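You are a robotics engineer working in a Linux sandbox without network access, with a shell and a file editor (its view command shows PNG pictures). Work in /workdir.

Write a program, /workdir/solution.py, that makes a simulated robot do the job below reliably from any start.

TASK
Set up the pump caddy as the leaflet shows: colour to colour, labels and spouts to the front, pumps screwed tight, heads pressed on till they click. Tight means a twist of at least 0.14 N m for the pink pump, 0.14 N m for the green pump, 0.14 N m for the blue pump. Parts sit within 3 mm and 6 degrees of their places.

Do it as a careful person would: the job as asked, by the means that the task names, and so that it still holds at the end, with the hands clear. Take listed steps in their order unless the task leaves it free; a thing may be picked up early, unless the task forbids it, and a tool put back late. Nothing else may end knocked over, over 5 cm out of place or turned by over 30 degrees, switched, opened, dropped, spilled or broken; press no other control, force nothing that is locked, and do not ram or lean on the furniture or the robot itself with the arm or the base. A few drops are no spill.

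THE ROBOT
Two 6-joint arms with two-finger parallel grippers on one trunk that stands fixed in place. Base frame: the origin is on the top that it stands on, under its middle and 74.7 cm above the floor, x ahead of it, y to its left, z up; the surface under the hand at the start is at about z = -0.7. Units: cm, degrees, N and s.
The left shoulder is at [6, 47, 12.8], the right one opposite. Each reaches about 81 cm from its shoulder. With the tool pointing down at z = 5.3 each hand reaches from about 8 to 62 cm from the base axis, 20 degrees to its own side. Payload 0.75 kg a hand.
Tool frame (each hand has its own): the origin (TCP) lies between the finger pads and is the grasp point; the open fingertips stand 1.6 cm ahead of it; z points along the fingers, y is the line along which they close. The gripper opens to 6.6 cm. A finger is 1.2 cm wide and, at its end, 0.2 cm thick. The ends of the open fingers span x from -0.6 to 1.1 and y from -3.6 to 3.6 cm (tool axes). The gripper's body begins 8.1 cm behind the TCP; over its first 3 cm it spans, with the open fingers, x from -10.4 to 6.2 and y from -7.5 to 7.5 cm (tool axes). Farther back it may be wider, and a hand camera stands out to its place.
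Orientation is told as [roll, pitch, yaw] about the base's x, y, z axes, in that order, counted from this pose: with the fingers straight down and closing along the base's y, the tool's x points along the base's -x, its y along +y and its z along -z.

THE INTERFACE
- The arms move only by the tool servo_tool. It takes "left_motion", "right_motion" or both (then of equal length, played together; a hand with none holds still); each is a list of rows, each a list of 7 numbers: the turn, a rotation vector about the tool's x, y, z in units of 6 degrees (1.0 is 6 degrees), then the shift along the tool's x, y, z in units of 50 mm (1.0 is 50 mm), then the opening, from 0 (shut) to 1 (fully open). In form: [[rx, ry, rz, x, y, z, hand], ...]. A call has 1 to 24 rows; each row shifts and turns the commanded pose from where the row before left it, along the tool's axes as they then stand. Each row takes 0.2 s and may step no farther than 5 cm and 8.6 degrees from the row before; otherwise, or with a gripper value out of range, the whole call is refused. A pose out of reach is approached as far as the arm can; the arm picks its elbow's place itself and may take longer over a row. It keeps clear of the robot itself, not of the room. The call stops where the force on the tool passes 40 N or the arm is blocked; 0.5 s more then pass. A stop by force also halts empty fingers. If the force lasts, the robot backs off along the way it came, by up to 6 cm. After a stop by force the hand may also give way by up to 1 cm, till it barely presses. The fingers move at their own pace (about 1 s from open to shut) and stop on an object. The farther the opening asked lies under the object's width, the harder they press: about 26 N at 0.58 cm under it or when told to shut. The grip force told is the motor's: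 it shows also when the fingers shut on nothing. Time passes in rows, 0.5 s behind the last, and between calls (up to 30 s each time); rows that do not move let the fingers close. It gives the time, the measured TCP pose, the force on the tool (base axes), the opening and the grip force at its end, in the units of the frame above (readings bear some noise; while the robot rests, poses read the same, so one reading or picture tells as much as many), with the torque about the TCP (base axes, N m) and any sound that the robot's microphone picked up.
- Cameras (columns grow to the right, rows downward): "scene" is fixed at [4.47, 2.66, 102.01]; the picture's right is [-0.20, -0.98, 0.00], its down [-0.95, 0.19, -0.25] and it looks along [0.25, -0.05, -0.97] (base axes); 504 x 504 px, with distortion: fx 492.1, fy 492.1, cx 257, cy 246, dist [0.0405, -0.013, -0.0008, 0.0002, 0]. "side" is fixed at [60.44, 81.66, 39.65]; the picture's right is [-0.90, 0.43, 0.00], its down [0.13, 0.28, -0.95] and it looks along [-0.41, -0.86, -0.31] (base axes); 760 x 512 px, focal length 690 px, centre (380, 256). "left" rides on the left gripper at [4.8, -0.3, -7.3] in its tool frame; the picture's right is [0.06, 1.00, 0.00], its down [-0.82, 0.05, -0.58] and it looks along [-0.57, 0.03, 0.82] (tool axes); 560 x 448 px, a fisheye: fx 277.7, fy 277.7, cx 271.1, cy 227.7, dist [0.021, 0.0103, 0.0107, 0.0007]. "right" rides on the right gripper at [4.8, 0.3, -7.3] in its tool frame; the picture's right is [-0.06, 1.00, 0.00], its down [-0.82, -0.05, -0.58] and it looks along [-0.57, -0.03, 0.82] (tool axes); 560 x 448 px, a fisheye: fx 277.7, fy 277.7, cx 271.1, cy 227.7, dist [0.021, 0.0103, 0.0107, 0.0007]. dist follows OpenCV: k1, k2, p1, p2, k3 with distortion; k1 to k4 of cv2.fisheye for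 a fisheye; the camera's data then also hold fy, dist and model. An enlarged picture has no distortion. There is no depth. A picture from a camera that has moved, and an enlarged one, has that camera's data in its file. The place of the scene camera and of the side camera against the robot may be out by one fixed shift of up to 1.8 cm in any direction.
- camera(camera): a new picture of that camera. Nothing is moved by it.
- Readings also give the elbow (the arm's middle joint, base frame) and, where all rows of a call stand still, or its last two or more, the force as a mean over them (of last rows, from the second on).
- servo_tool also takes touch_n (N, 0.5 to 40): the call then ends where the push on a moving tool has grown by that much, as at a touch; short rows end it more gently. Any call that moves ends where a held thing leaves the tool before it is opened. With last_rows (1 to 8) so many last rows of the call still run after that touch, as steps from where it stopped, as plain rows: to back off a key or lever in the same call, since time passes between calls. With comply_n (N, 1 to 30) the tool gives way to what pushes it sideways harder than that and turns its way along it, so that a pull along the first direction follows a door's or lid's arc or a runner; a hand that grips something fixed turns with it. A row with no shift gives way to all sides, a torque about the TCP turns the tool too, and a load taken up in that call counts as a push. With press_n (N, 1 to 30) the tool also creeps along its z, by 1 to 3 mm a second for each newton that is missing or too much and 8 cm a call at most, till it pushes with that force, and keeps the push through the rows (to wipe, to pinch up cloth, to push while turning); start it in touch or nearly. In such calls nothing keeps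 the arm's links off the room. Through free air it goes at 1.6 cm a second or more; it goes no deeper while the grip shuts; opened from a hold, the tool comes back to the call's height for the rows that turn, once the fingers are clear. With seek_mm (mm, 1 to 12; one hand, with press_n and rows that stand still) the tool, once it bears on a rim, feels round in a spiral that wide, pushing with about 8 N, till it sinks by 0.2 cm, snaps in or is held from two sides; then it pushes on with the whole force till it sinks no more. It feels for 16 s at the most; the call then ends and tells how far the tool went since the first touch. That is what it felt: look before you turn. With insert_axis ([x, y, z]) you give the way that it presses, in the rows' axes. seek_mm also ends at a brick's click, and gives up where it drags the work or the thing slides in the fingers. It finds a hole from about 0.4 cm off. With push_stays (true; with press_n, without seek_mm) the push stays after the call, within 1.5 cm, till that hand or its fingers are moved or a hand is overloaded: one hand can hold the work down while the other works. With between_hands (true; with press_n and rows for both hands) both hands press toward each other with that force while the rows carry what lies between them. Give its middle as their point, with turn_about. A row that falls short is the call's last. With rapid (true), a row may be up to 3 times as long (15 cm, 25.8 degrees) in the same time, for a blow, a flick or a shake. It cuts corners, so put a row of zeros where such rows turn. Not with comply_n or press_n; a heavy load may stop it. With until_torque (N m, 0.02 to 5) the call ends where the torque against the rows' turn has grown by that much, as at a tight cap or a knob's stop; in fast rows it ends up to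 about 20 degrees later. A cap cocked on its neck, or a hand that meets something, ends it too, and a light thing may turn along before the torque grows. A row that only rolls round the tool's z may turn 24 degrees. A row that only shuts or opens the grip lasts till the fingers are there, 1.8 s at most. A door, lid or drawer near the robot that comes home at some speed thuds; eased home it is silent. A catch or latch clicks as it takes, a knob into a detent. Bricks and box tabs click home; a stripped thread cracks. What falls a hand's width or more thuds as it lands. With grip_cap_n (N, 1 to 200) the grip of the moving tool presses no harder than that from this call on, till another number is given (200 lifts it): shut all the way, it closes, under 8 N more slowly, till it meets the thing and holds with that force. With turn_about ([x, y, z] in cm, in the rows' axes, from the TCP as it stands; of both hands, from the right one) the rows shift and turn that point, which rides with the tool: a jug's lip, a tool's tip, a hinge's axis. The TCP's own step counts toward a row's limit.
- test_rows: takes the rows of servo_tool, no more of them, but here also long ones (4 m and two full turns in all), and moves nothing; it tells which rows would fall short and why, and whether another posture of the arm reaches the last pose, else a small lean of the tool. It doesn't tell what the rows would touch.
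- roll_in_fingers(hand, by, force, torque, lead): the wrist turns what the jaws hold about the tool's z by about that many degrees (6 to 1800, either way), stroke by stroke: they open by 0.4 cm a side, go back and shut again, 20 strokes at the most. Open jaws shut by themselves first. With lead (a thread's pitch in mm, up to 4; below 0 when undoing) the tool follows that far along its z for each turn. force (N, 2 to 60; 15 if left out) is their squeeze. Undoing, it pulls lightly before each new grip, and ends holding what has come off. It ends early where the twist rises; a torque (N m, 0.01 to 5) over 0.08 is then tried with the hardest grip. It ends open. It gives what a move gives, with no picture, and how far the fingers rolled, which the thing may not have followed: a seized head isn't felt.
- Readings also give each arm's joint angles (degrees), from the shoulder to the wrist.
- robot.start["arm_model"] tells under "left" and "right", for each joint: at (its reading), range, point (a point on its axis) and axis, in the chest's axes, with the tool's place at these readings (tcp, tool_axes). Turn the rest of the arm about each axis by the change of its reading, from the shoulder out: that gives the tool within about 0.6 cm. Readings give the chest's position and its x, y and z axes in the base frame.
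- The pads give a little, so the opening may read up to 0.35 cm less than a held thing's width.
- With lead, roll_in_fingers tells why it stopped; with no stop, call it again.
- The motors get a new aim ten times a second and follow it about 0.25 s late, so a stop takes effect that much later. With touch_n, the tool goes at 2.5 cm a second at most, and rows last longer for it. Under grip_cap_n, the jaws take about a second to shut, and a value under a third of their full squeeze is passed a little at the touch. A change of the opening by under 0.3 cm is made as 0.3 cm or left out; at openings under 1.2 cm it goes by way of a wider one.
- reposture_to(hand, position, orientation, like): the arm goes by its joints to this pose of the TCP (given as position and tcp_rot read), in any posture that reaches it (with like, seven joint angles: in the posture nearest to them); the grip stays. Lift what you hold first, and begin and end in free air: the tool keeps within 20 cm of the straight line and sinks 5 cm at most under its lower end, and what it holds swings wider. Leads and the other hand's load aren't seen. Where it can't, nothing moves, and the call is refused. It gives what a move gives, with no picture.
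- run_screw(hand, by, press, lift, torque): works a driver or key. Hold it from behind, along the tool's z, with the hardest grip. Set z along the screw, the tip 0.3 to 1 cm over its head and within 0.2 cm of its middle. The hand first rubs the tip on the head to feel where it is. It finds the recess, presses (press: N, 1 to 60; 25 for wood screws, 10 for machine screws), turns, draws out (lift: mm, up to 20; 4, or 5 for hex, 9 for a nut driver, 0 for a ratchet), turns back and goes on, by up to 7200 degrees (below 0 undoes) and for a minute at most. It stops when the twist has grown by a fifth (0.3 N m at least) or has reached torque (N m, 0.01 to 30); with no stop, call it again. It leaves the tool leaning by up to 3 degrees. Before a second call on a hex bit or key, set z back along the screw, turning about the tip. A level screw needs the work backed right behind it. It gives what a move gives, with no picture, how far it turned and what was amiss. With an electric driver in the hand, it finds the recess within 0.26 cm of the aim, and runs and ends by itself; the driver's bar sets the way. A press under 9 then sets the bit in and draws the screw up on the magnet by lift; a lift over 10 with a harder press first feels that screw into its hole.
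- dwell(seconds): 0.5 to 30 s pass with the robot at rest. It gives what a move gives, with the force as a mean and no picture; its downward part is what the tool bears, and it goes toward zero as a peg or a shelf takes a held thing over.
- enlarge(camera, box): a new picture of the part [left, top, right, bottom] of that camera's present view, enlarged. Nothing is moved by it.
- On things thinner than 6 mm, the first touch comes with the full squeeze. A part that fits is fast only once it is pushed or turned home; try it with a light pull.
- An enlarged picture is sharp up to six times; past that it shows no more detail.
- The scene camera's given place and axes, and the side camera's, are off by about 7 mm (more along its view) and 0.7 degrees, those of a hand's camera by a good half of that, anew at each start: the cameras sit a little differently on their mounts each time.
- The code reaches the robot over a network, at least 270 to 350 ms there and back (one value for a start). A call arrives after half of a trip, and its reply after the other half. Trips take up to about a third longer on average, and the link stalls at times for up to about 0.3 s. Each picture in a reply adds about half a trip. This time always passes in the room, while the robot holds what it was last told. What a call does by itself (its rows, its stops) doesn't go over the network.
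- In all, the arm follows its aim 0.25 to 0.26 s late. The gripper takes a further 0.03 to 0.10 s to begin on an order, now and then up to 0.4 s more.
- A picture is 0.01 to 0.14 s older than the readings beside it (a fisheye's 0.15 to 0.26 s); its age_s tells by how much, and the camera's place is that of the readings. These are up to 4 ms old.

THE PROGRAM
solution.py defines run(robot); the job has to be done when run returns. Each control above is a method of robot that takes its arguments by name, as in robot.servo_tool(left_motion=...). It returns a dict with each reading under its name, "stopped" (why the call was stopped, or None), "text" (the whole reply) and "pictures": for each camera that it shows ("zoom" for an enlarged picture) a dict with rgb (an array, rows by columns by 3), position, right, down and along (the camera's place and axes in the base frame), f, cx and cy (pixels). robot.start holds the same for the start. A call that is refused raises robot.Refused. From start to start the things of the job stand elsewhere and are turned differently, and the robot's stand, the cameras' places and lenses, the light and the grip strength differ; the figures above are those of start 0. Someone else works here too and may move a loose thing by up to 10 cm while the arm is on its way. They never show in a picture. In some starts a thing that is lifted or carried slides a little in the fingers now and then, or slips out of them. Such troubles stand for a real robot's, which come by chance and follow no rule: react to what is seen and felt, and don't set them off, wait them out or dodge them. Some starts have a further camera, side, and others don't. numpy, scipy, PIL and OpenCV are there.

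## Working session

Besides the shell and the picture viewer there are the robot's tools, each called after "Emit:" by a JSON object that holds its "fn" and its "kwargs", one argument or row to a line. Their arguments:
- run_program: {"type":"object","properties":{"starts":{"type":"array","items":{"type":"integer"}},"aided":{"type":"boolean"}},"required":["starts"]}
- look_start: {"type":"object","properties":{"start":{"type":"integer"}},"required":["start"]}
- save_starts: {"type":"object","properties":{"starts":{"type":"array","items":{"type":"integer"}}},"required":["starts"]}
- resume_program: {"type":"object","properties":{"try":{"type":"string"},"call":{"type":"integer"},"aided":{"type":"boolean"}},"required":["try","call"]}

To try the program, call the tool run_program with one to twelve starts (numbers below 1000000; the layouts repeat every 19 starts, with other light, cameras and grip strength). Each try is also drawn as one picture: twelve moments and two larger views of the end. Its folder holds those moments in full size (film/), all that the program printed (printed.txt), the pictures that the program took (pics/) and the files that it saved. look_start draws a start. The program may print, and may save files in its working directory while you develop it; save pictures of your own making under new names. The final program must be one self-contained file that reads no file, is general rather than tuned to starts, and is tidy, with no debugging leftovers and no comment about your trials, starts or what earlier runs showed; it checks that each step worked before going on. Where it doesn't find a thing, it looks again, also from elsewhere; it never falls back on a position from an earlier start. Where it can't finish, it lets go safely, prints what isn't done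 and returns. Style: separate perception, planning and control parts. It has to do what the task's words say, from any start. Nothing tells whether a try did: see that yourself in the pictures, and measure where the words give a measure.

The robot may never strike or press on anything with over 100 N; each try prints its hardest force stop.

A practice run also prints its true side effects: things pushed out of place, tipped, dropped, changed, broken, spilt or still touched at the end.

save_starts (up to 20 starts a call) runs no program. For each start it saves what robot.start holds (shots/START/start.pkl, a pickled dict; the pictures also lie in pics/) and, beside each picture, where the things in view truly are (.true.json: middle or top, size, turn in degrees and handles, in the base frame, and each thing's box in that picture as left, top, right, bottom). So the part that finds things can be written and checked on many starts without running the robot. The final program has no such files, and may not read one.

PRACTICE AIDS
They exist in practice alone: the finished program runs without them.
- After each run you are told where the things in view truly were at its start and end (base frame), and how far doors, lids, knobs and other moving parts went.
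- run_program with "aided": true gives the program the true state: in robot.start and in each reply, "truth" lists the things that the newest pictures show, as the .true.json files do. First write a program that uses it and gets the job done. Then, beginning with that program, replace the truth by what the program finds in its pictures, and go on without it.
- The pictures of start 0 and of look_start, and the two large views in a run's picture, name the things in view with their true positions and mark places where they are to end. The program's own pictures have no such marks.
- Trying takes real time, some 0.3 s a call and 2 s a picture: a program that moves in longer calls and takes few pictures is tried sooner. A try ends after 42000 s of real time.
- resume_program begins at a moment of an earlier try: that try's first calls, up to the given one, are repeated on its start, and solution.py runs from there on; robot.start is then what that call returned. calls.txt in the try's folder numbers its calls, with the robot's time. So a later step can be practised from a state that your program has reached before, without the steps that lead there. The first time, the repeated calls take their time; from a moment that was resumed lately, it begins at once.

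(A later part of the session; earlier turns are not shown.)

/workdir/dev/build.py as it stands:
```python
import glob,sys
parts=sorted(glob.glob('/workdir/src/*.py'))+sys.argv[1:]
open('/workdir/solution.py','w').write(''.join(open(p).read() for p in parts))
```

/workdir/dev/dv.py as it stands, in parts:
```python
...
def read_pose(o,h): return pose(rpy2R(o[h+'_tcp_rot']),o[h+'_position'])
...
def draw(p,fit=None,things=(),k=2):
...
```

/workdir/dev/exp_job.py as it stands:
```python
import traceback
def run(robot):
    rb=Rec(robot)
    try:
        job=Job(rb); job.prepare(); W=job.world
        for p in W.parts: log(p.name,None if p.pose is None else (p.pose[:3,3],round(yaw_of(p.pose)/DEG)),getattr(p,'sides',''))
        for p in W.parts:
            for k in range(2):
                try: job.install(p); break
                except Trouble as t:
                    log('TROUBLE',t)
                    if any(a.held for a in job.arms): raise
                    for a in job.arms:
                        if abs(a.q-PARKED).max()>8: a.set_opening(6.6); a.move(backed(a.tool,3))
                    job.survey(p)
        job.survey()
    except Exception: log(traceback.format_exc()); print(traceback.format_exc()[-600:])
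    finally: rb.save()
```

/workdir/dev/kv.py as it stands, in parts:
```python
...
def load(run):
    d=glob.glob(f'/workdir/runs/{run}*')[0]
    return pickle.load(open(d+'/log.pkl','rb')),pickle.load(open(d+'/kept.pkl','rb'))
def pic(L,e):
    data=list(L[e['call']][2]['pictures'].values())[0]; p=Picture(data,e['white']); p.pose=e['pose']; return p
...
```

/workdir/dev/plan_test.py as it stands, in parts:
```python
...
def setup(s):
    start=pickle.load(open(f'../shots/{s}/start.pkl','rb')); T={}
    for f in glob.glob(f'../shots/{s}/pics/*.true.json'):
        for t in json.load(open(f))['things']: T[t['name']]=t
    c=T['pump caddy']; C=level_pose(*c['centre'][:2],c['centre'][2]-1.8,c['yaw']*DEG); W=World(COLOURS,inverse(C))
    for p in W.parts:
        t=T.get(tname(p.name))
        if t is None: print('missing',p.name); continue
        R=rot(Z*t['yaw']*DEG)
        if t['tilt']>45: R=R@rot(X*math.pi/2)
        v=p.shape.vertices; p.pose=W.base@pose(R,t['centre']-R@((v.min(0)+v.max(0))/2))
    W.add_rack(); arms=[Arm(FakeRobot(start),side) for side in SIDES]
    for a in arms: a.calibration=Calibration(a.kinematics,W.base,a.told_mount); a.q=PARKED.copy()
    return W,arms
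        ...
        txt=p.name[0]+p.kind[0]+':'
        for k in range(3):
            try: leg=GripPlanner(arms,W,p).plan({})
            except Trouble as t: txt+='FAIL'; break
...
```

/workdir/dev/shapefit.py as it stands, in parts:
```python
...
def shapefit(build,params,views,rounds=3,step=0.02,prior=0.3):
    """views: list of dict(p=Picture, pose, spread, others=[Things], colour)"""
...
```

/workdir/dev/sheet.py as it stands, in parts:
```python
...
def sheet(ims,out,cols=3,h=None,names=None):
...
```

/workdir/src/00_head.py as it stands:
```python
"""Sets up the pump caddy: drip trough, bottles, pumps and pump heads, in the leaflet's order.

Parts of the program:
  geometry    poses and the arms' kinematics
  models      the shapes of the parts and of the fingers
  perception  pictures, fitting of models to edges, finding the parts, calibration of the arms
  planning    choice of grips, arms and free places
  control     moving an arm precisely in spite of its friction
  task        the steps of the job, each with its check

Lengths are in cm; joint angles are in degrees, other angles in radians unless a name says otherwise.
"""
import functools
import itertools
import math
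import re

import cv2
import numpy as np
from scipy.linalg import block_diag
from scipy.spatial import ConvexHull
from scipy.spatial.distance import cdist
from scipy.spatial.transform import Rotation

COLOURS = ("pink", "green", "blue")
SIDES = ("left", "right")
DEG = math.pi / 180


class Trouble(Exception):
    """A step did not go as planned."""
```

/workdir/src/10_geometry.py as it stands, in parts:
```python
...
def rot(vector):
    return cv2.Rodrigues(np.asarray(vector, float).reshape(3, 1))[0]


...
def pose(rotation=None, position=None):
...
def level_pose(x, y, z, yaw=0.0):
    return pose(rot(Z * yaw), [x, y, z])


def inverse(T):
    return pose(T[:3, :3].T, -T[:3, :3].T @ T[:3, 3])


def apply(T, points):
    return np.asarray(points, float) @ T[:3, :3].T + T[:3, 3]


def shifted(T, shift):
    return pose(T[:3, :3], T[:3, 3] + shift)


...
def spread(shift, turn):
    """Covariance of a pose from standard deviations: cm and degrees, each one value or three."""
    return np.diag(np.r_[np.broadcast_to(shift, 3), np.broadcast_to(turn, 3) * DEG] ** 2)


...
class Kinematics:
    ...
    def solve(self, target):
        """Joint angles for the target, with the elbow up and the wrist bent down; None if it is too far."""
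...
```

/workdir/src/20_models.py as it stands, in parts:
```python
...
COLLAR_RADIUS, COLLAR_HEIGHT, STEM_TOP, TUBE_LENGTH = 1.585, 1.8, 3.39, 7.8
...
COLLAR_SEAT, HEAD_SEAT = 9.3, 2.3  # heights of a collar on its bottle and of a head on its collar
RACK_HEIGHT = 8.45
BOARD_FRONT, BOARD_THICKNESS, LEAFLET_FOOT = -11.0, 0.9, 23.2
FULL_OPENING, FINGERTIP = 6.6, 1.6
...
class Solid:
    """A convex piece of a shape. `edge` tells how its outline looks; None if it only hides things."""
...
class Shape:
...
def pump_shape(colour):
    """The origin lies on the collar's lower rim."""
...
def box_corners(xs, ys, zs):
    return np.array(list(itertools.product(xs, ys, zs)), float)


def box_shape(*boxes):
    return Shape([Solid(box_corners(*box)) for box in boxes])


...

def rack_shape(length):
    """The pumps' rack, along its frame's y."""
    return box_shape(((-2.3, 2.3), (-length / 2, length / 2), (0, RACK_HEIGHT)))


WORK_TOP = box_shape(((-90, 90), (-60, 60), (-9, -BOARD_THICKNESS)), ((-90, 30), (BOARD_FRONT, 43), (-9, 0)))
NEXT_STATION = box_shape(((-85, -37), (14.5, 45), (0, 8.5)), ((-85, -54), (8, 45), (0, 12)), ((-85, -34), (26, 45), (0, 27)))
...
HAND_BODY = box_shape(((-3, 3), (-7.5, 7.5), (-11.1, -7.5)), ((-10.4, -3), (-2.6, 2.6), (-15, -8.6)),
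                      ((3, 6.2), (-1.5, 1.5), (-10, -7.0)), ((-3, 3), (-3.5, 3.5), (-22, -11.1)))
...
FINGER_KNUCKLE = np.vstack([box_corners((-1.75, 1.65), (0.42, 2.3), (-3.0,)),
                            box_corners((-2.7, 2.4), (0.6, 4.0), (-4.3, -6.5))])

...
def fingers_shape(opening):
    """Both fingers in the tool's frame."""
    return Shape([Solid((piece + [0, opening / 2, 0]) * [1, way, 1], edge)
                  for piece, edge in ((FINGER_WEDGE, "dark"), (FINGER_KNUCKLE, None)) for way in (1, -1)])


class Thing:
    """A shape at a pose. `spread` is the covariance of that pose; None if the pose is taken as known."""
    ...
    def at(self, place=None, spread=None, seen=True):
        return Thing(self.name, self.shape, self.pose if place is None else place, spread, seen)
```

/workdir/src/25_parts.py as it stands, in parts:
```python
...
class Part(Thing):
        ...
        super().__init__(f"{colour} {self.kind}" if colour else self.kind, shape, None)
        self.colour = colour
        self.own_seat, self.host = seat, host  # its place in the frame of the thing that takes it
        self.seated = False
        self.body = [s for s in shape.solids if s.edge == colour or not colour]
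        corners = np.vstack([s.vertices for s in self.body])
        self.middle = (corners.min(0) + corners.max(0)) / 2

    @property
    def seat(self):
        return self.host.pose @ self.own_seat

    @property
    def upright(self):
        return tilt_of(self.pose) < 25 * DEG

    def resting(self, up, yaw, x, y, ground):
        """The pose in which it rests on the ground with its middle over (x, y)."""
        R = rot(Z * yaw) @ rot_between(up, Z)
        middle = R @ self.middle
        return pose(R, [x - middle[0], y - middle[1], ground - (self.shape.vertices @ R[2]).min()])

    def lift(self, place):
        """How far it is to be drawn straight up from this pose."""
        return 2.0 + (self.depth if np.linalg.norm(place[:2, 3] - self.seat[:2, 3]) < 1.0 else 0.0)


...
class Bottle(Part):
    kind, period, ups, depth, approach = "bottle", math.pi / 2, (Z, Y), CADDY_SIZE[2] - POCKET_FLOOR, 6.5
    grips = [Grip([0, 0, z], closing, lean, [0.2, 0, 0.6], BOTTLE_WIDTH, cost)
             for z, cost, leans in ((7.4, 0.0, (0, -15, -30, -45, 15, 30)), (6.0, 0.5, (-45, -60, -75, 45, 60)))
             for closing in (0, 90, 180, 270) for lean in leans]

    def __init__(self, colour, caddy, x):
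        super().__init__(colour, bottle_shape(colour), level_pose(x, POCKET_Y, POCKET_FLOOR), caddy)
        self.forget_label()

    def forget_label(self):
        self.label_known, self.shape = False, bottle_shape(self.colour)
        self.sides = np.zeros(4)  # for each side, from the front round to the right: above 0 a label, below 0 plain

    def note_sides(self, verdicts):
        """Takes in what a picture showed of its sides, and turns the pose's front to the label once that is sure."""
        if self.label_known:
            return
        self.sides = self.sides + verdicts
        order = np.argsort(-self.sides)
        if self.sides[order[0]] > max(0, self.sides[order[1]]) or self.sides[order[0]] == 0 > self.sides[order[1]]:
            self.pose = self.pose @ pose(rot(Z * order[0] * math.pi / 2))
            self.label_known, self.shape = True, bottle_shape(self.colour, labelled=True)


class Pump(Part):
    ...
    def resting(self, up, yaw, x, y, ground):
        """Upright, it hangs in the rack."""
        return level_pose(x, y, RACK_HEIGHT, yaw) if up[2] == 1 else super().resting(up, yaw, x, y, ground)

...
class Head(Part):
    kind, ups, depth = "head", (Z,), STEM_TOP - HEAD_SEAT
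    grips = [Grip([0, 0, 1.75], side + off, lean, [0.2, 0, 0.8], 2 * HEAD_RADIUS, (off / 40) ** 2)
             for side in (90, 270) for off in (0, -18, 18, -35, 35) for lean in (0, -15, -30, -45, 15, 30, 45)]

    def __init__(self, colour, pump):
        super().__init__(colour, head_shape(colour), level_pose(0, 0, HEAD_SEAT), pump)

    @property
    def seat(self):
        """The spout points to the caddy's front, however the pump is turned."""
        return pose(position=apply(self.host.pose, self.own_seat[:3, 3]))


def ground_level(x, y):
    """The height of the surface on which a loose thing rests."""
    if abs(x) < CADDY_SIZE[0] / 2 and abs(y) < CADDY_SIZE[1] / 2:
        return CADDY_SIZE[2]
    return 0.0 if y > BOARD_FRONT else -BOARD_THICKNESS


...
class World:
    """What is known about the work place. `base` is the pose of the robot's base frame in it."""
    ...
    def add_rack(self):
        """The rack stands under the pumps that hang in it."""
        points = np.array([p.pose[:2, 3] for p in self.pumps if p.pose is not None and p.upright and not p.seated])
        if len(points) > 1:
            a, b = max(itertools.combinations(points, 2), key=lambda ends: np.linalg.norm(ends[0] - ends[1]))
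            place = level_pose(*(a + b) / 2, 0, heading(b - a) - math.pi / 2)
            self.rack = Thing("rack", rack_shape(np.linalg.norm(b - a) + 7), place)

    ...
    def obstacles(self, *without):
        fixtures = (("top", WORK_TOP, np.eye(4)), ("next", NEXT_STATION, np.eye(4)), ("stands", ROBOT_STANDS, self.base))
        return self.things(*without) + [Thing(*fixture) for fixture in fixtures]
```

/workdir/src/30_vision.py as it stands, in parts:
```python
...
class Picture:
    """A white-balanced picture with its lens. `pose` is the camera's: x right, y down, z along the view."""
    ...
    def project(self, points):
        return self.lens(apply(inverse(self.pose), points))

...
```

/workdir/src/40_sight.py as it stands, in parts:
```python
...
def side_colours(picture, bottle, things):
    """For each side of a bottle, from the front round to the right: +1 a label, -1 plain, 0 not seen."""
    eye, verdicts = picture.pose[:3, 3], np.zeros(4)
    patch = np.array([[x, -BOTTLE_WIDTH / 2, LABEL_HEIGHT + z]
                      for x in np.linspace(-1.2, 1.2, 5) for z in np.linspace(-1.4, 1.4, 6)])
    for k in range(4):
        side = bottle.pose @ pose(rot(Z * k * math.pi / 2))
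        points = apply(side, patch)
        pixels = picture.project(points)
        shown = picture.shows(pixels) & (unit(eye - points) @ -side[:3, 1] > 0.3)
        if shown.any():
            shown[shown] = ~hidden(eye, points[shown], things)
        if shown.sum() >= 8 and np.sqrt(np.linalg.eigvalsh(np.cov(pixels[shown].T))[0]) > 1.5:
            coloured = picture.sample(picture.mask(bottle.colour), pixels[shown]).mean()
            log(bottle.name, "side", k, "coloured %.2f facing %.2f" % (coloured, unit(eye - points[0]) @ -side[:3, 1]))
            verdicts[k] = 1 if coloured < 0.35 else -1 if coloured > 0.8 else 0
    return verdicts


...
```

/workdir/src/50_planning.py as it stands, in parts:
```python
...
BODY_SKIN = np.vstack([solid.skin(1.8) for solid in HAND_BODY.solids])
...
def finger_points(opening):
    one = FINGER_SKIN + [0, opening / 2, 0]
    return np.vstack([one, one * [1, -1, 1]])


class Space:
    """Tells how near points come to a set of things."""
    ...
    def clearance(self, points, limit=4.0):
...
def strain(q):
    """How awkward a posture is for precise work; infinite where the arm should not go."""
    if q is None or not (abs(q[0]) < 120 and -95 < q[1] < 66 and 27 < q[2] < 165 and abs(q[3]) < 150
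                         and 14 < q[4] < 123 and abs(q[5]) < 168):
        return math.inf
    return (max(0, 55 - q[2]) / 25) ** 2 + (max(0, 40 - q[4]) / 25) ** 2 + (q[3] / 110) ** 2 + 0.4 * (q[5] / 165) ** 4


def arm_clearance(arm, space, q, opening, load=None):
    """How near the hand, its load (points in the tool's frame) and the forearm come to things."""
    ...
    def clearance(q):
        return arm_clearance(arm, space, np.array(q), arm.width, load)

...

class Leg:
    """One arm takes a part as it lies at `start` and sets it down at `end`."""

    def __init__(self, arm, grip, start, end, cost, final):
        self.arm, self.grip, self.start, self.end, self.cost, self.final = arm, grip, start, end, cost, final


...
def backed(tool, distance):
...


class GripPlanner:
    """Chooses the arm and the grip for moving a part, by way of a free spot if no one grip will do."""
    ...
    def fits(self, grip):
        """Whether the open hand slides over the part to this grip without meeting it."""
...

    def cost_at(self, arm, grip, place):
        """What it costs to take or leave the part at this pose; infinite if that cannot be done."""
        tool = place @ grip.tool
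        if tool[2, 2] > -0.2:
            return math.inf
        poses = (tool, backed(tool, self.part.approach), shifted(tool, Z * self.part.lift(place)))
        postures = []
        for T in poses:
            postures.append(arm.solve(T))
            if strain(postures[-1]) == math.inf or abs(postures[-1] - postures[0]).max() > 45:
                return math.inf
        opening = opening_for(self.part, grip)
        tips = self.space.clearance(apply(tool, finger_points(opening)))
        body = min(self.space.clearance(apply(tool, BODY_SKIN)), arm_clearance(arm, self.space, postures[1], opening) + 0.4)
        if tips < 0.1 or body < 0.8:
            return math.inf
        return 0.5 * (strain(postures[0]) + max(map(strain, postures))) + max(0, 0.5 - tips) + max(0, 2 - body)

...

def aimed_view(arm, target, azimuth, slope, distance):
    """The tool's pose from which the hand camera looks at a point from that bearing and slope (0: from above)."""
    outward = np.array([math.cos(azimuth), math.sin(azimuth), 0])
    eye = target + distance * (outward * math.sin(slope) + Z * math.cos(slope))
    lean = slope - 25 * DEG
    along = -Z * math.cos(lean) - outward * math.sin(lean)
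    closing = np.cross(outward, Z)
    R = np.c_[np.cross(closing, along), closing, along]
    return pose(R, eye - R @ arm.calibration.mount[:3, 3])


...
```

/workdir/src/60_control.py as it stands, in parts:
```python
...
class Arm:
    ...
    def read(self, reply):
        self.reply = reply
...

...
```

View /workdir/v/a.png

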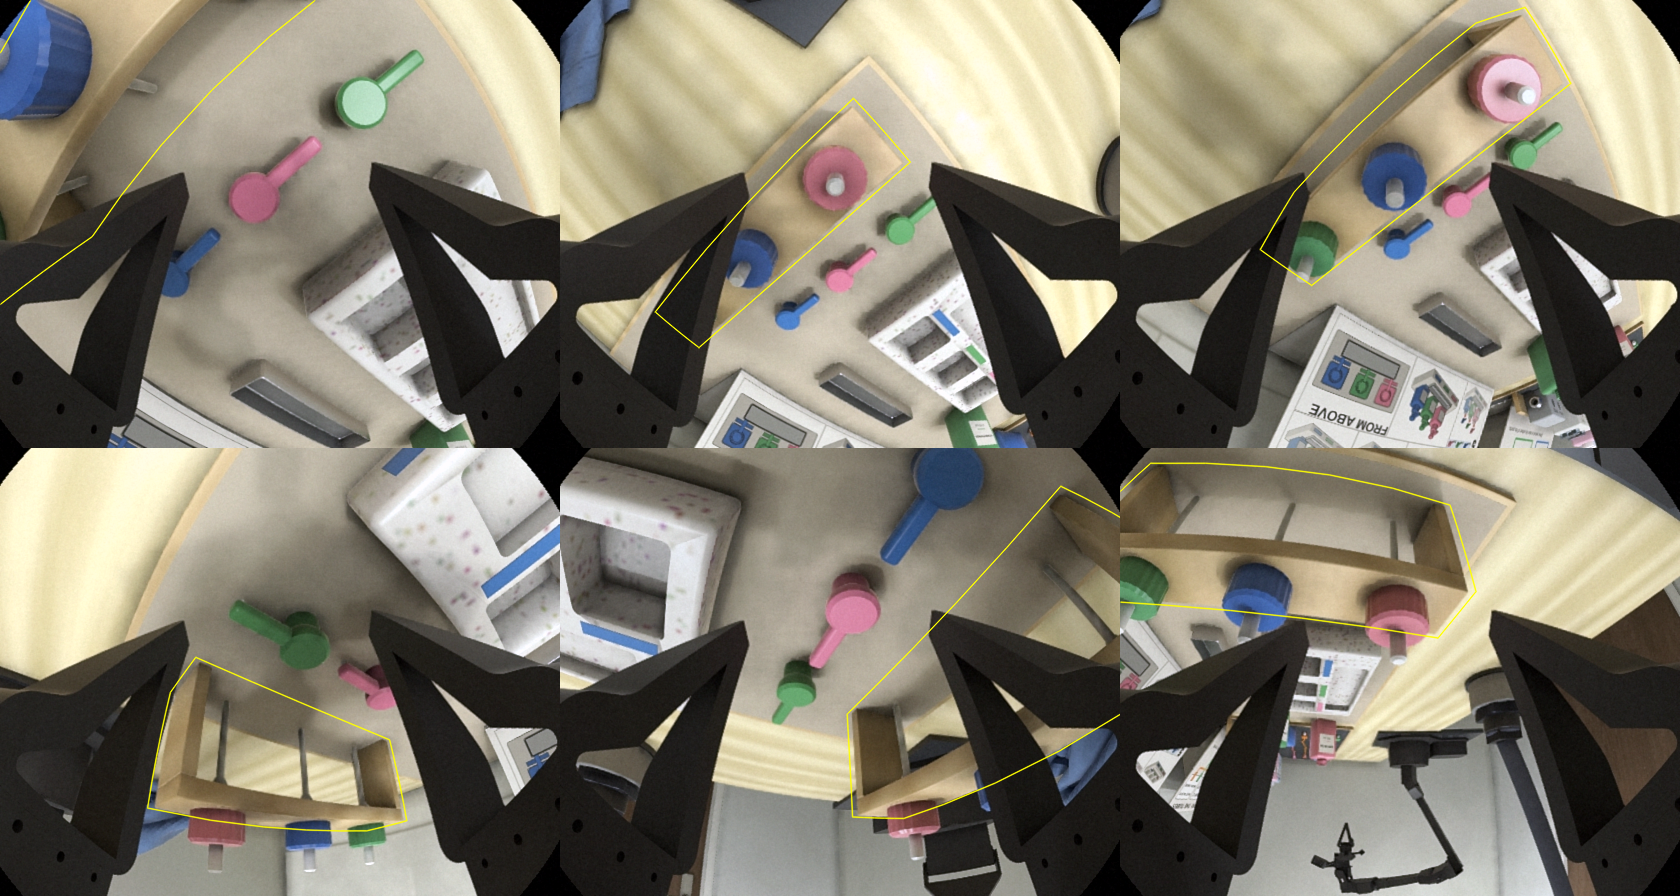

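```bash
cd /workdir/dev && cat > t18.py <<'EOF'
from kv import *
from shapefit import shapefit
L,K=load('010_start0')
def build(P,c):
    w,l,t,leg=P['w'],P['l'],P['t'],P['leg']
    return Shape([Solid(box_corners((-w,w),(-l,l),(8.45-t,8.45)),'any'),Solid(box_corners((-w,w),(-l,-l+leg),(0,8.45-t)),'any'),Solid(box_corners((-w,w),(l-leg,l),(0,8.45-t)),'any')])
P=dict(w=2.0,l=10.3,t=.8,leg=.8);views=[]
for c in (100,111,98,89,109,103,106,113,116,119,85,83):
    e=[e for e in K if e['call']==c][-1]; p=pic(L,e)
    f=Thing('f',fingers_shape(6.6),p.pose@inverse(inverse(read_pose(L[0][2],'right'))@Picture(L[0][2]['pictures']['right']).told),seen=False)
    views.append(dict(p=p,pose=level_pose(25.5,4.05,0),spread=spread(.15,.3),others=[f]+[Thing(n,pump_shape('pink'),T,seen=False) for n,T,_ in e['things'] if n.endswith('pump')]))
P=shapefit(build,P,views,rounds=4); print(np.mean([v['last'][:3,3] for v in views],0))
ims=[]
for s in range(19):
    st=pickle.load(open(f'../shots/{s}/start.pkl','rb'))
    if 'side' in st['pictures'] and len(ims)<4:
        p=Picture(st['pictures']['side']); T=read_pose(st,'left')
        im=draw(p,None,[Thing('b',HAND_BODY,T),Thing('f',fingers_shape(6.6),T)],k=3); u=(p.project(apply(T,[0,0,-8]))*3).astype(int)
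        im=cv2.copyMakeBorder(im,400,400,400,400,0)[u[1]+50:u[1]+750,u[0]+50:u[0]+750]; ims.append(im)
sheet(ims,'/workdir/v/a.png',2,600)
EOF
python3 t18.py
```

```text
round 0 median |res| 0.252 793
round 1 median |res| 0.194 801
round 2 median |res| 0.175 808
round 3 median |res| 0.188 846
w=2.051(0.010), l=10.232(0.026), t=0.440(0.049), leg=0.871(0.018)
[25.50  4.06 -0.03]
```

View /workdir/v/a.png

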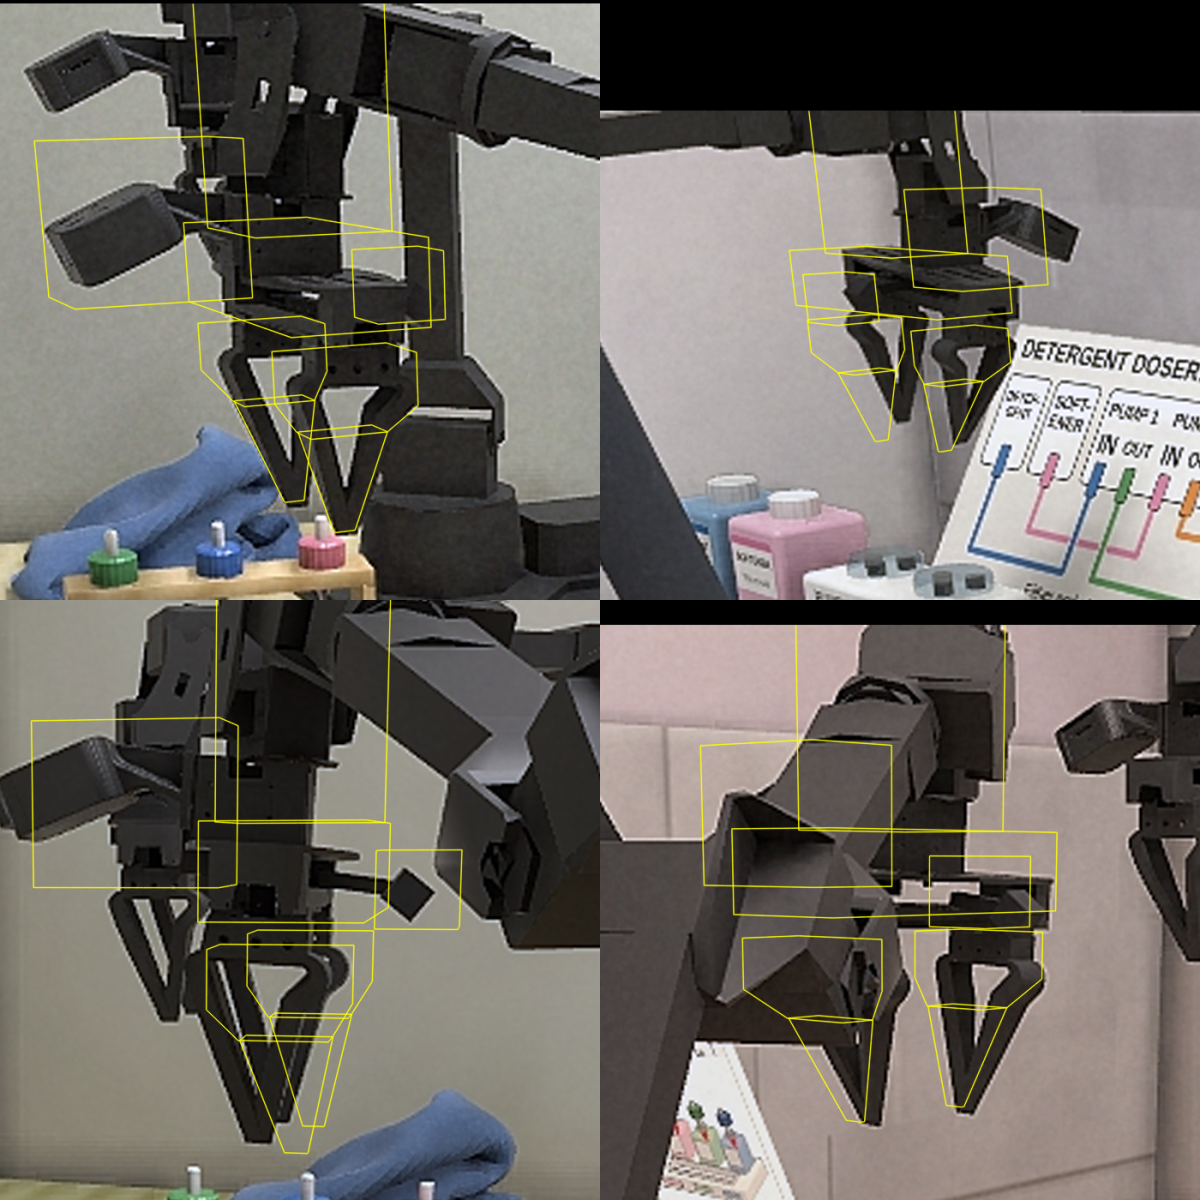

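```bash
cd /workdir && cat > dev/ed.py <<'EOF'
def sub(p,pairs):
    p='/workdir/'+p; s=open(p).read()
    for a,b in pairs:
        assert s.count(a)==1,(p,s.count(a),a)
        s=s.replace(a,b)
    open(p,'w').write(s)
def between(p,a,b,new):
    p='/workdir/'+p; s=open(p).read(); i=s.index(a); j=s.index(b,i+1) if b else len(s)
    open(p,'w').write(s[:i]+new+s[j:])
EOF
cd dev && python3 - <<'EOF'
from ed import *
between('src/20_models.py','def rack_shape','WORK_TOP','''def rack_shape():
    """The pumps' rack: a bench along its frame's y."""
    across, end = (-2.05, 2.05), RACK_LENGTH / 2
    return box_shape((across, (-end, end), (RACK_HEIGHT - 0.85, RACK_HEIGHT)),
                     *[(across, (way * end, way * (end - 0.87)), (0, RACK_HEIGHT)) for way in (-1, 1)])


''')
sub('src/20_models.py',[("RACK_HEIGHT = 8.45","RACK_LENGTH, RACK_HEIGHT = 20.5, 8.45"),
("box_corners((-2.7, 2.4), (0.6, 4.0), (-4.3, -6.5))","box_corners((-2.5, 2.4), (0.6, 3.6), (-4.8, -7.5))")])
sub('src/25_parts.py',[("rack_shape(np.linalg.norm(b - a) + 7)","rack_shape()"),
('''"head", (Z,), STEM_TOP - HEAD_SEAT''','''"head", (Z,), STEM_TOP - HEAD_SEAT, 1.2, 4.5'''),
("kind, ups, depth = \"head\"","kind, ups, depth, spare, approach = \"head\"")])
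sub('src/50_planning.py',[("body < 0.8","body < 0.35")])
sub('dev/plan_test.py',[("c=T['pump caddy']; C=level_pose(*c['centre'][:2],c['centre'][2]-1.8,c['yaw']*DEG); ",
"c=T.get('pump caddy'); b=T['caddy work board']; C=level_pose(*c['centre'][:2],c['centre'][2]-1.8,c['yaw']*DEG) if c else level_pose(*b['centre'][:2],b['foot_top_z'][0]+.9,b['yaw']*DEG)@level_pose(0,-16,0); ")])
EOF
cat > t19.py <<'EOF'
from plan_test import *
for s in (0,1,5,9,14,17):
    W,arms=setup(s); p=[b for b in W.bottles if not b.upright][0]; G=GripPlanner(arms,W,p)
    print(s,p.name,apply(p.pose,p.middle),'axis',p.pose[:3,2],'shoulder',arms[0].shoulder,'fits',sorted({(g.point[2],g.lean) for g in p.grips if G.fits(g)}) if s==0 else '')
    for a in arms[:1]:
        for g in p.grips:
            tool=p.pose@g.tool
            if tool[2,2]<-0.2 and abs(tool[2,1])<.3:
                qs=[a.solve(T) for T in (tool,backed(tool,6.5))]
                print('  ',g.point[2],g.lean,G.fits(g),[None if q is None else q.round() for q in qs][0],['%.1f'%strain(q) for q in qs],'tips %.1f body %.1f'%(G.space.clearance(apply(tool,finger_points(6.4))),G.space.clearance(apply(tool,BODY_SKIN))))
EOF
python3 t19.py
```

```text
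0 blue bottle [-37.11   7.39   2.40] axis [-0.31  0.95  0.00] shoulder [-46.41 -31.01  12.61] fits [(np.float64(6.0), -75), (np.float64(6.0), -60), (np.float64(6.0), -45), (np.float64(6.0), 45), (np.float64(6.0), 60), (np.float64(7.4), -45), (np.float64(7.4), -30), (np.float64(7.4), -15), (np.float64(7.4), 0), (np.float64(7.4), 15), (np.float64(7.4), 30)]
   7.4 15 True [  11.00   73.00   33.00   35.00  144.00 -146.00] ['inf', 'inf'] tips -1.7 body -5.6
   7.4 30 True [  12.00   60.00   49.00   23.00  127.00 -155.00] ['inf', 'inf'] tips -1.5 body -4.5
   7.4 -15 True [  11.00   74.00   31.00   35.00  144.00   35.00] ['inf', 'inf'] tips -1.9 body -5.7
   7.4 -30 True [  12.00   61.00   48.00   23.00  128.00   25.00] ['inf', 'inf'] tips -1.7 body -4.6
   7.4 -45 True [  13.00   49.00   62.00   17.00  111.00   22.00] ['0.0', 'inf'] tips -1.0 body -4.1
   6.0 45 True [  14.00   46.00   68.00   17.00  108.00 -158.00] ['0.4', 'inf'] tips 0.6 body -3.3
   6.0 60 True [  16.00   35.00   81.00   12.00   91.00 -158.00] ['0.3', '0.3'] tips 1.3 body -2.0
   6.0 -45 True [  14.00   46.00   67.00   17.00  108.00   22.00] ['0.0', 'inf'] tips 0.3 body -4.1
   6.0 -60 True [ 16.00  36.00  80.00  12.00  92.00  22.00] ['0.0', '0.0'] tips 1.3 body -3.4
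   6.0 -75 True [ 18.00  27.00  92.00   7.00  74.00  25.00] ['0.0', '0.0'] tips 1.3 body 0.0Traceback (most recent call last):
  File "/workdir/dev/t19.py", line 3, in <module>
    W,arms=setup(s); p=[b for b in W.bottles if not b.upright][0]; G=GripPlanner(arms,W,p)
           ~~~~~^^^
  File "/workdir/dev/plan_test.py", line 10, in setup
    c=T.get('pump caddy'); b=T['caddy work board']; C=level_pose(*c['centre'][:2],c['centre'][2]-1.8,c['yaw']*DEG) if c else level_pose(*b['centre'][:2],b['foot_top_z'][0]+.9,b['yaw']*DEG)@level_pose(0,-16,0); W=World(COLOURS,inverse(C))
                             ~^^^^^^^^^^^^^^^^^^^^
KeyError: 'caddy work board'
```

```bash
cd /workdir/dev && python3 - <<'EOF'
from ed import *
between('src/50_planning.py','class Leg:','def aimed_view','''Leg = collections.namedtuple("Leg", "arm grip start end cost final")  # an arm takes a part at `start` to `end`


def opening_for(part, grip):
    return min(grip.width + part.spare, FULL_OPENING)


def backed(tool, distance):
    return tool @ pose(position=-Z * distance)


class GripPlanner:
    """Chooses the arm and the grip for moving a part, by way of free spots if no one grip will do."""

    RELAY_COST, SPOTS = 2.5, 10

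    def __init__(self, arms, world, part):
        self.world, self.part = world, part
        self.space = Space(world.obstacles(part))
        self.holds = list(itertools.product(arms, filter(self.fits, part.grips)))
        self.known_costs = {}

    def fits(self, grip):
        """Whether the open hand slides over the part to this grip without meeting it."""
        own = Space([self.part.at(np.eye(4))])
        points = np.vstack([finger_points(opening_for(self.part, grip)), BODY_SKIN])
        return all(own.clearance(apply(backed(grip.tool, back), points)) > 0.2 for back in (0, 1.5, 3))

    def cost_at(self, arm, grip, place):
        """What it costs to take or leave the part at this pose; infinite if that cannot be done."""
        tool = place @ grip.tool
        if tool[2, 2] > -0.2:
            return math.inf
        key = (arm.side, *np.round(tool[:3].ravel() + 1e-6, 2))
        if key not in self.known_costs:
            self.known_costs[key] = self.tool_cost(arm, tool, opening_for(self.part, grip), self.part.lift(place))
        return self.known_costs[key]

    def tool_cost(self, arm, tool, opening, lift):
        postures = []
        for T in (tool, backed(tool, self.part.approach), shifted(tool, Z * lift)):
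            postures.append(arm.solve(T))
            if strain(postures[-1]) == math.inf or abs(postures[-1] - postures[0]).max() > 45:
                return math.inf
        tips = self.space.clearance(apply(tool, finger_points(opening)), 1.0)
        body = min(self.space.clearance(apply(tool, BODY_SKIN), 2.0),
                   arm_clearance(arm, self.space, postures[1], opening) + 0.4)
        if tips < 0.1 or body < 0.35:
            return math.inf
        return 0.5 * (strain(postures[0]) + max(map(strain, postures))) + max(0, 0.5 - tips) + max(0, 2 - body)

    def options(self, place):
        """For each hold its least cost at this pose, and how the part is thought turned for that."""
        ways = [place @ pose(rot(Z * turn)) for turn in self.part.turns]
        costs = np.array([[self.cost_at(arm, grip, way) for way in ways] for arm, grip in self.holds])
        return costs.min(1), [ways[k] for k in costs.argmin(1)]

    def spots(self, up):
        """Resting poses on the roomiest parts of the work top, each with what it costs."""
        part, space = self.part, Space(self.world.obstacles(self.part)[:-3] + self.world.obstacles()[-2:])
        found = []
        for x, y in itertools.product(np.arange(-26, 20, 5), (-16.0, -5.0, 1.0, 7.0, 12.0, 16.0)):
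            places = []
            for yaw in np.arange(0, part.FULL_TURN, 30 * DEG) if ground_level(x, y) <= 0 else ():
                place = part.resting(up, yaw, x, y, ground_level(x, y))
                points = apply(place, part.shape.skin)
                room = min(space.clearance(points), np.linalg.norm(points[:, :2] - self.world.base[:2, 3], axis=1).min() - 9)
                if room > 2.0 and abs(points[:, 1] - BOARD_FRONT).min() > 1.0:
                    places.append((0.3 * (4 - room) + 0.02 * np.linalg.norm(place[:2, 3] - part.seat[:2, 3]), place))
            if places:
                found.append(places)
        return sum(sorted(found, key=lambda places: min(cost for cost, _ in places))[:self.SPOTS], [])

    def plan(self, setbacks):
        """The next leg of the part's way to its seat. `setbacks` adds to the cost of holds that have failed."""
        part = self.part
        grip_costs = np.array([grip.cost for _, grip in self.holds])
        takes, starts = self.options(part.pose)
        takes = takes + [setbacks.get(hold, 0) for hold in self.holds]
        leaves, ends = self.options(part.seat)
        leaves = leaves + grip_costs
        goals = [(leaves if part.ready_to_seat else leaves + math.inf, ends)]
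        for up in part.rests():
            if (takes + goals[0][0]).min() < takes.min() + leaves.min() + self.RELAY_COST:
                break
            known = np.min([leaves] + [costs for costs, _ in goals], axis=0)
            spots = [(extra, *self.options(place)) for extra, place in self.spots(up)]
            for _ in range(2):
                onward = [self.RELAY_COST + extra + (costs + known).min() for extra, costs, _ in spots]
                arrivals = [costs + 0.3 * grip_costs + more for (_, costs, _), more in zip(spots, onward)]
                known = np.min([known] + arrivals, axis=0)
            goals += [(costs, ways) for costs, (_, _, ways) in zip(arrivals, spots)]
            if min((takes + costs).min() for costs, _ in goals) < 12:
                break
        totals = np.array([takes + costs for costs, _ in goals])
        goal, hold = np.unravel_index(totals.argmin(), totals.shape)
        if totals[goal, hold] == math.inf:
            raise Trouble(f"no arm can bring the {part.name} to its place")
        return Leg(*self.holds[hold], starts[hold], goals[goal][1][hold], totals[goal, hold], goal == 0)


''')
sub('src/00_head.py',[("import functools\n","import collections\nimport functools\n")])
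sub('src/25_parts.py',[
('''    def lift(self, place):
        """How far it is to be drawn straight up from this pose."""''','''    @property
    def ready_to_seat(self):
        return True

    def rests(self):
        """Which of its own directions may point up when it is put down on the way, the preferred one first."""
        return [Z] if self.upright else [Z, self.pose[2, :3]]

    def lift(self, place):
        """How far it is to be drawn straight up from this pose."""'''),
("(6.0, 0.5, (-45, -60, -75, 45, 60)))","(6.0, 0.5, (-45, -60, -75, 45, 60)), (5.0, 0.0, (-90, 90)))"),
('''    def forget_label(self):''','''    @property
    def ready_to_seat(self):
        return self.label_known

    def forget_label(self):'''),
('''    def lift(self, place):
        return TUBE_LENGTH''','''    def rests(self):
        return [] if self.upright else [self.pose[2, :3]]

    def lift(self, place):
        return TUBE_LENGTH'''),
])
sub('dev/plan_test.py',[
("c=T.get('pump caddy'); b=T['caddy work board']; C=level_pose(*c['centre'][:2],c['centre'][2]-1.8,c['yaw']*DEG) if c else level_pose(*b['centre'][:2],b['foot_top_z'][0]+.9,b['yaw']*DEG)@level_pose(0,-16,0); ",
"c=T.get('pump caddy'); b=T['caddy leaflet']; C=level_pose(*c['centre'][:2],c['centre'][2]-1.8,c['yaw']*DEG) if c else level_pose(*b['centre'][:2],b['foot_top_z'][0],b['yaw']*DEG)@level_pose(6.3,-32.8,0); "),
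("            try: leg=","            p.label_known=p.upright\n            try: leg="),("range(3)","range(4)")])
EOF
(timeout 550 python3 plan_test.py 0 1 2 3 4 5 6 7 8 9 > /tmp/a.txt 2>&1 & timeout 550 python3 plan_test.py 10 11 12 13 14 15 16 17 18 > /tmp/b.txt 2>&1; wait); cat /tmp/a.txt /tmp/b.txt
```

```text
0 tt:R0/0.3 pb:L0/0.0 gb:L-15/0.2 bb:L-90/9.8>(-10,11)L-60/4.6>(19,-16)R0/0.0 pp:R-15/0.7 gp:R0/0.2 bp:R0/0.2 ph:R0/5.3>(0,17)R-15/0.8 gh:R0/0.9 bh:R0/0.5 24s
Traceback (most recent call last):
  File "/workdir/dev/plan_test.py", line 22, in <module>
    W,arms=setup(s); out=[]; t0=time.time()
           ~~~~~^^^
  File "/workdir/dev/plan_test.py", line 10, in setup
    c=T.get('pump caddy'); b=T['caddy leaflet']; C=level_pose(*c['centre'][:2],c['centre'][2]-1.8,c['yaw']*DEG) if c else level_pose(*b['centre'][:2],b['foot_top_z'][0],b['yaw']*DEG)@level_pose(6.3,-32.8,0); W=World(COLOURS,inverse(C))
                             ~^^^^^^^^^^^^^^^^^
KeyError: 'caddy leaflet'
10 tt:R0/0.3 pb:L-15/0.2 gb:R-15/0.3 bb:L30/3.5>(9,-16)R0/0.0 pp:R0/0.3 gp:R0/0.2 bp:R0/0.2 ph:R-15/2.1 gh:R0/0.9 bh:R0/0.5 7s
11 tt:R0/0.3 pb:L0/0.1 gb:L-15/0.2 bb:L-30/2.0 pp:R-15/0.6 gp:R0/0.2 bp:R0/0.2 ph:R-15/1.7 gh:R0/0.4 bh:R0/0.5 4s
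Traceback (most recent call last):
  File "/workdir/dev/plan_test.py", line 22, in <module>
    W,arms=setup(s); out=[]; t0=time.time()
           ~~~~~^^^
  File "/workdir/dev/plan_test.py", line 10, in setup
    c=T.get('pump caddy'); b=T['caddy leaflet']; C=level_pose(*c['centre'][:2],c['centre'][2]-1.8,c['yaw']*DEG) if c else level_pose(*b['centre'][:2],b['foot_top_z'][0],b['yaw']*DEG)@level_pose(6.3,-32.8,0); W=World(COLOURS,inverse(C))
                             ~^^^^^^^^^^^^^^^^^
KeyError: 'caddy leaflet'
```

```bash
cd /workdir/dev && python3 - <<'EOF'
from ed import *
between('dev/plan_test.py',"    c=T.get('pump caddy')","    for p in W.parts:","""    P=[T[c+' pump'] for c in COLOURS]; m=np.mean([t['centre'] for t in P],0); C=level_pose(*m[:2],m[2]-6.22,P[0]['yaw']*DEG)@level_pose(-25.5,-4.06,0); W=World(COLOURS,inverse(C))
""")
EOF
(timeout 550 python3 plan_test.py 1 2 3 4 5 6 7 8 9 > /tmp/a.txt 2>&1 & timeout 550 python3 plan_test.py 12 13 14 15 16 17 18 > /tmp/b.txt 2>&1; wait); cat /tmp/a.txt /tmp/b.txt
```

```text
1 tt:L0/0.4 pb:R0/0.1 gb:L-15/0.2 bb:L-45/4.1>(14,-16)R0/0.0 pp:R-15/0.4 gp:R0/0.2 bp:R0/0.2 ph:R0/1.6 gh:R0/0.9 bh:R0/0.4 7s
2 tt:R0/0.3 pb:L0/0.0 gb:L-15/0.5 bb:L-30/1.9 pp:R-15/0.5 gp:R0/0.2 bp:R0/0.2 ph:R-15/2.2 gh:R0/0.9 bh:R0/0.7 4s
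3 tt:L0/0.3 pb:L0/0.0 gb:R-15/3.1>(9,16)R0/0.2 bb:L-30/1.7 pp:R-15/0.9 gp:R0/0.3 bp:R0/0.2 ph:R0/5.5>(0,13)L-15/1.2 gh:R0/0.9 bh:R0/0.5 22s
4 tt:L-15/0.8 pb:L0/0.0 gb:L0/0.3 bb:L15/1.0 pp:R-30/1.2 gp:R-15/0.5 bp:R0/0.2 ph:R-15/5.6>(0,15)L-15/1.0 gh:R-15/1.3 bh:R0/0.5 18s
5 tt:L0/0.3 pb:L0/0.0 gb:L0/0.0 bb:L60/6.9>(-6,16)L-15/0.2 pp:R-30/1.7 gp:R-15/0.9 bp:R0/0.4 ph:R-30/6.0>(0,15)L-15/0.5 gh:L-30/2.1 bh:R0/0.4 22s
6 tt:L0/0.3 pb:L0/0.0 gb:L0/0.2 bb:L0/0.3 pp:R-45/2.4 gp:R-30/1.2 bp:R-15/0.5 ph:R-30/6.0>(0,15)L0/0.2 gh:L-15/1.0 bh:R-15/1.7 19s
7 tt:R0/0.3 pb:L0/0.0 gb:L-15/0.4 bb:L-30/2.0 pp:R-15/0.5 gp:R0/0.2 bp:R0/0.2 ph:R-15/2.6 gh:R0/0.9 bh:R0/0.7 4s
8 tt:R0/0.3 pb:L0/0.0 gb:L15/0.6 bb:L-30/2.3 pp:R-15/0.4 gp:R0/0.2 bp:R0/0.2 ph:R0/1.4 gh:R0/0.9 bh:R0/0.3 4s
9 tt:R-15/0.6 pb:L0/0.0 gb:L-15/0.3 bb:L-45/4.2>(14,-16)R0/0.0 pp:R-15/0.4 gp:R0/0.2 bp:R0/0.2 ph:R15/2.1 gh:R0/0.9 bh:R0/0.3 7s
12 tt:R0/0.3 pb:L-15/0.2 gb:L-15/0.5 bb:L-15/3.1>(9,-16)R0/0.0 pp:R-15/0.4 gp:R0/0.2 bp:R0/0.2 ph:R-15/1.2 gh:R0/0.9 bh:R0/0.4 6s
13 tt:R0/0.3 pb:L-15/0.2 gb:L-15/0.7 bb:R-30/3.1>(4,16)R0/0.0 pp:R0/0.2 gp:R0/0.2 bp:R0/0.2 ph:R0/1.3 gh:R0/0.9 bh:R0/0.4 7s
14 tt:R0/0.3 pb:L45/4.3>(-21,-5)L0/0.0 gb:L0/0.4 bb:L-15/0.5 pp:R-30/1.1 gp:R-15/0.4 bp:R0/0.2 ph:R-15/5.2>(0,16)L-15/0.7 gh:R0/1.3 bh:R0/0.4 22s
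15 tt:R0/0.3 pb:L0/0.6 gb:L-15/0.4 bb:L-30/2.4 pp:R0/0.2 gp:R0/0.2 bp:R0/0.2 ph:R0/1.3 gh:R0/0.9 bh:R0/0.5 4s
16 tt:R0/0.3 pb:L-15/0.2 gb:L-15/1.1 bb:R-15/0.8 pp:R-15/0.4 gp:R0/0.2 bp:R0/0.2 ph:R0/1.6 gh:R0/0.9 bh:R-15/1.8 4s
17 tt:R-15/0.8 pb:L0/0.0 gb:L0/0.0 bb:L-60/4.5>(19,-16)R0/0.0 pp:R-30/1.3 gp:R-15/0.6 bp:R0/0.2 ph:R-30/6.0>(-4,15)L0/0.1 gh:R-15/1.5 bh:R0/0.4 22s
18 tt:R0/0.3 pb:L0/0.1 gb:L-15/0.5 bb:L-30/3.2>(9,-16)R0/0.0 pp:R0/0.3 gp:R0/0.2 bp:R0/0.2 ph:R0/1.4 gh:R0/0.9 bh:R0/0.4 7s
```

```bash
cd /workdir
python3 dev/build.py dev/rec.py dev/exp_job.py
```

```text
(no output)
```

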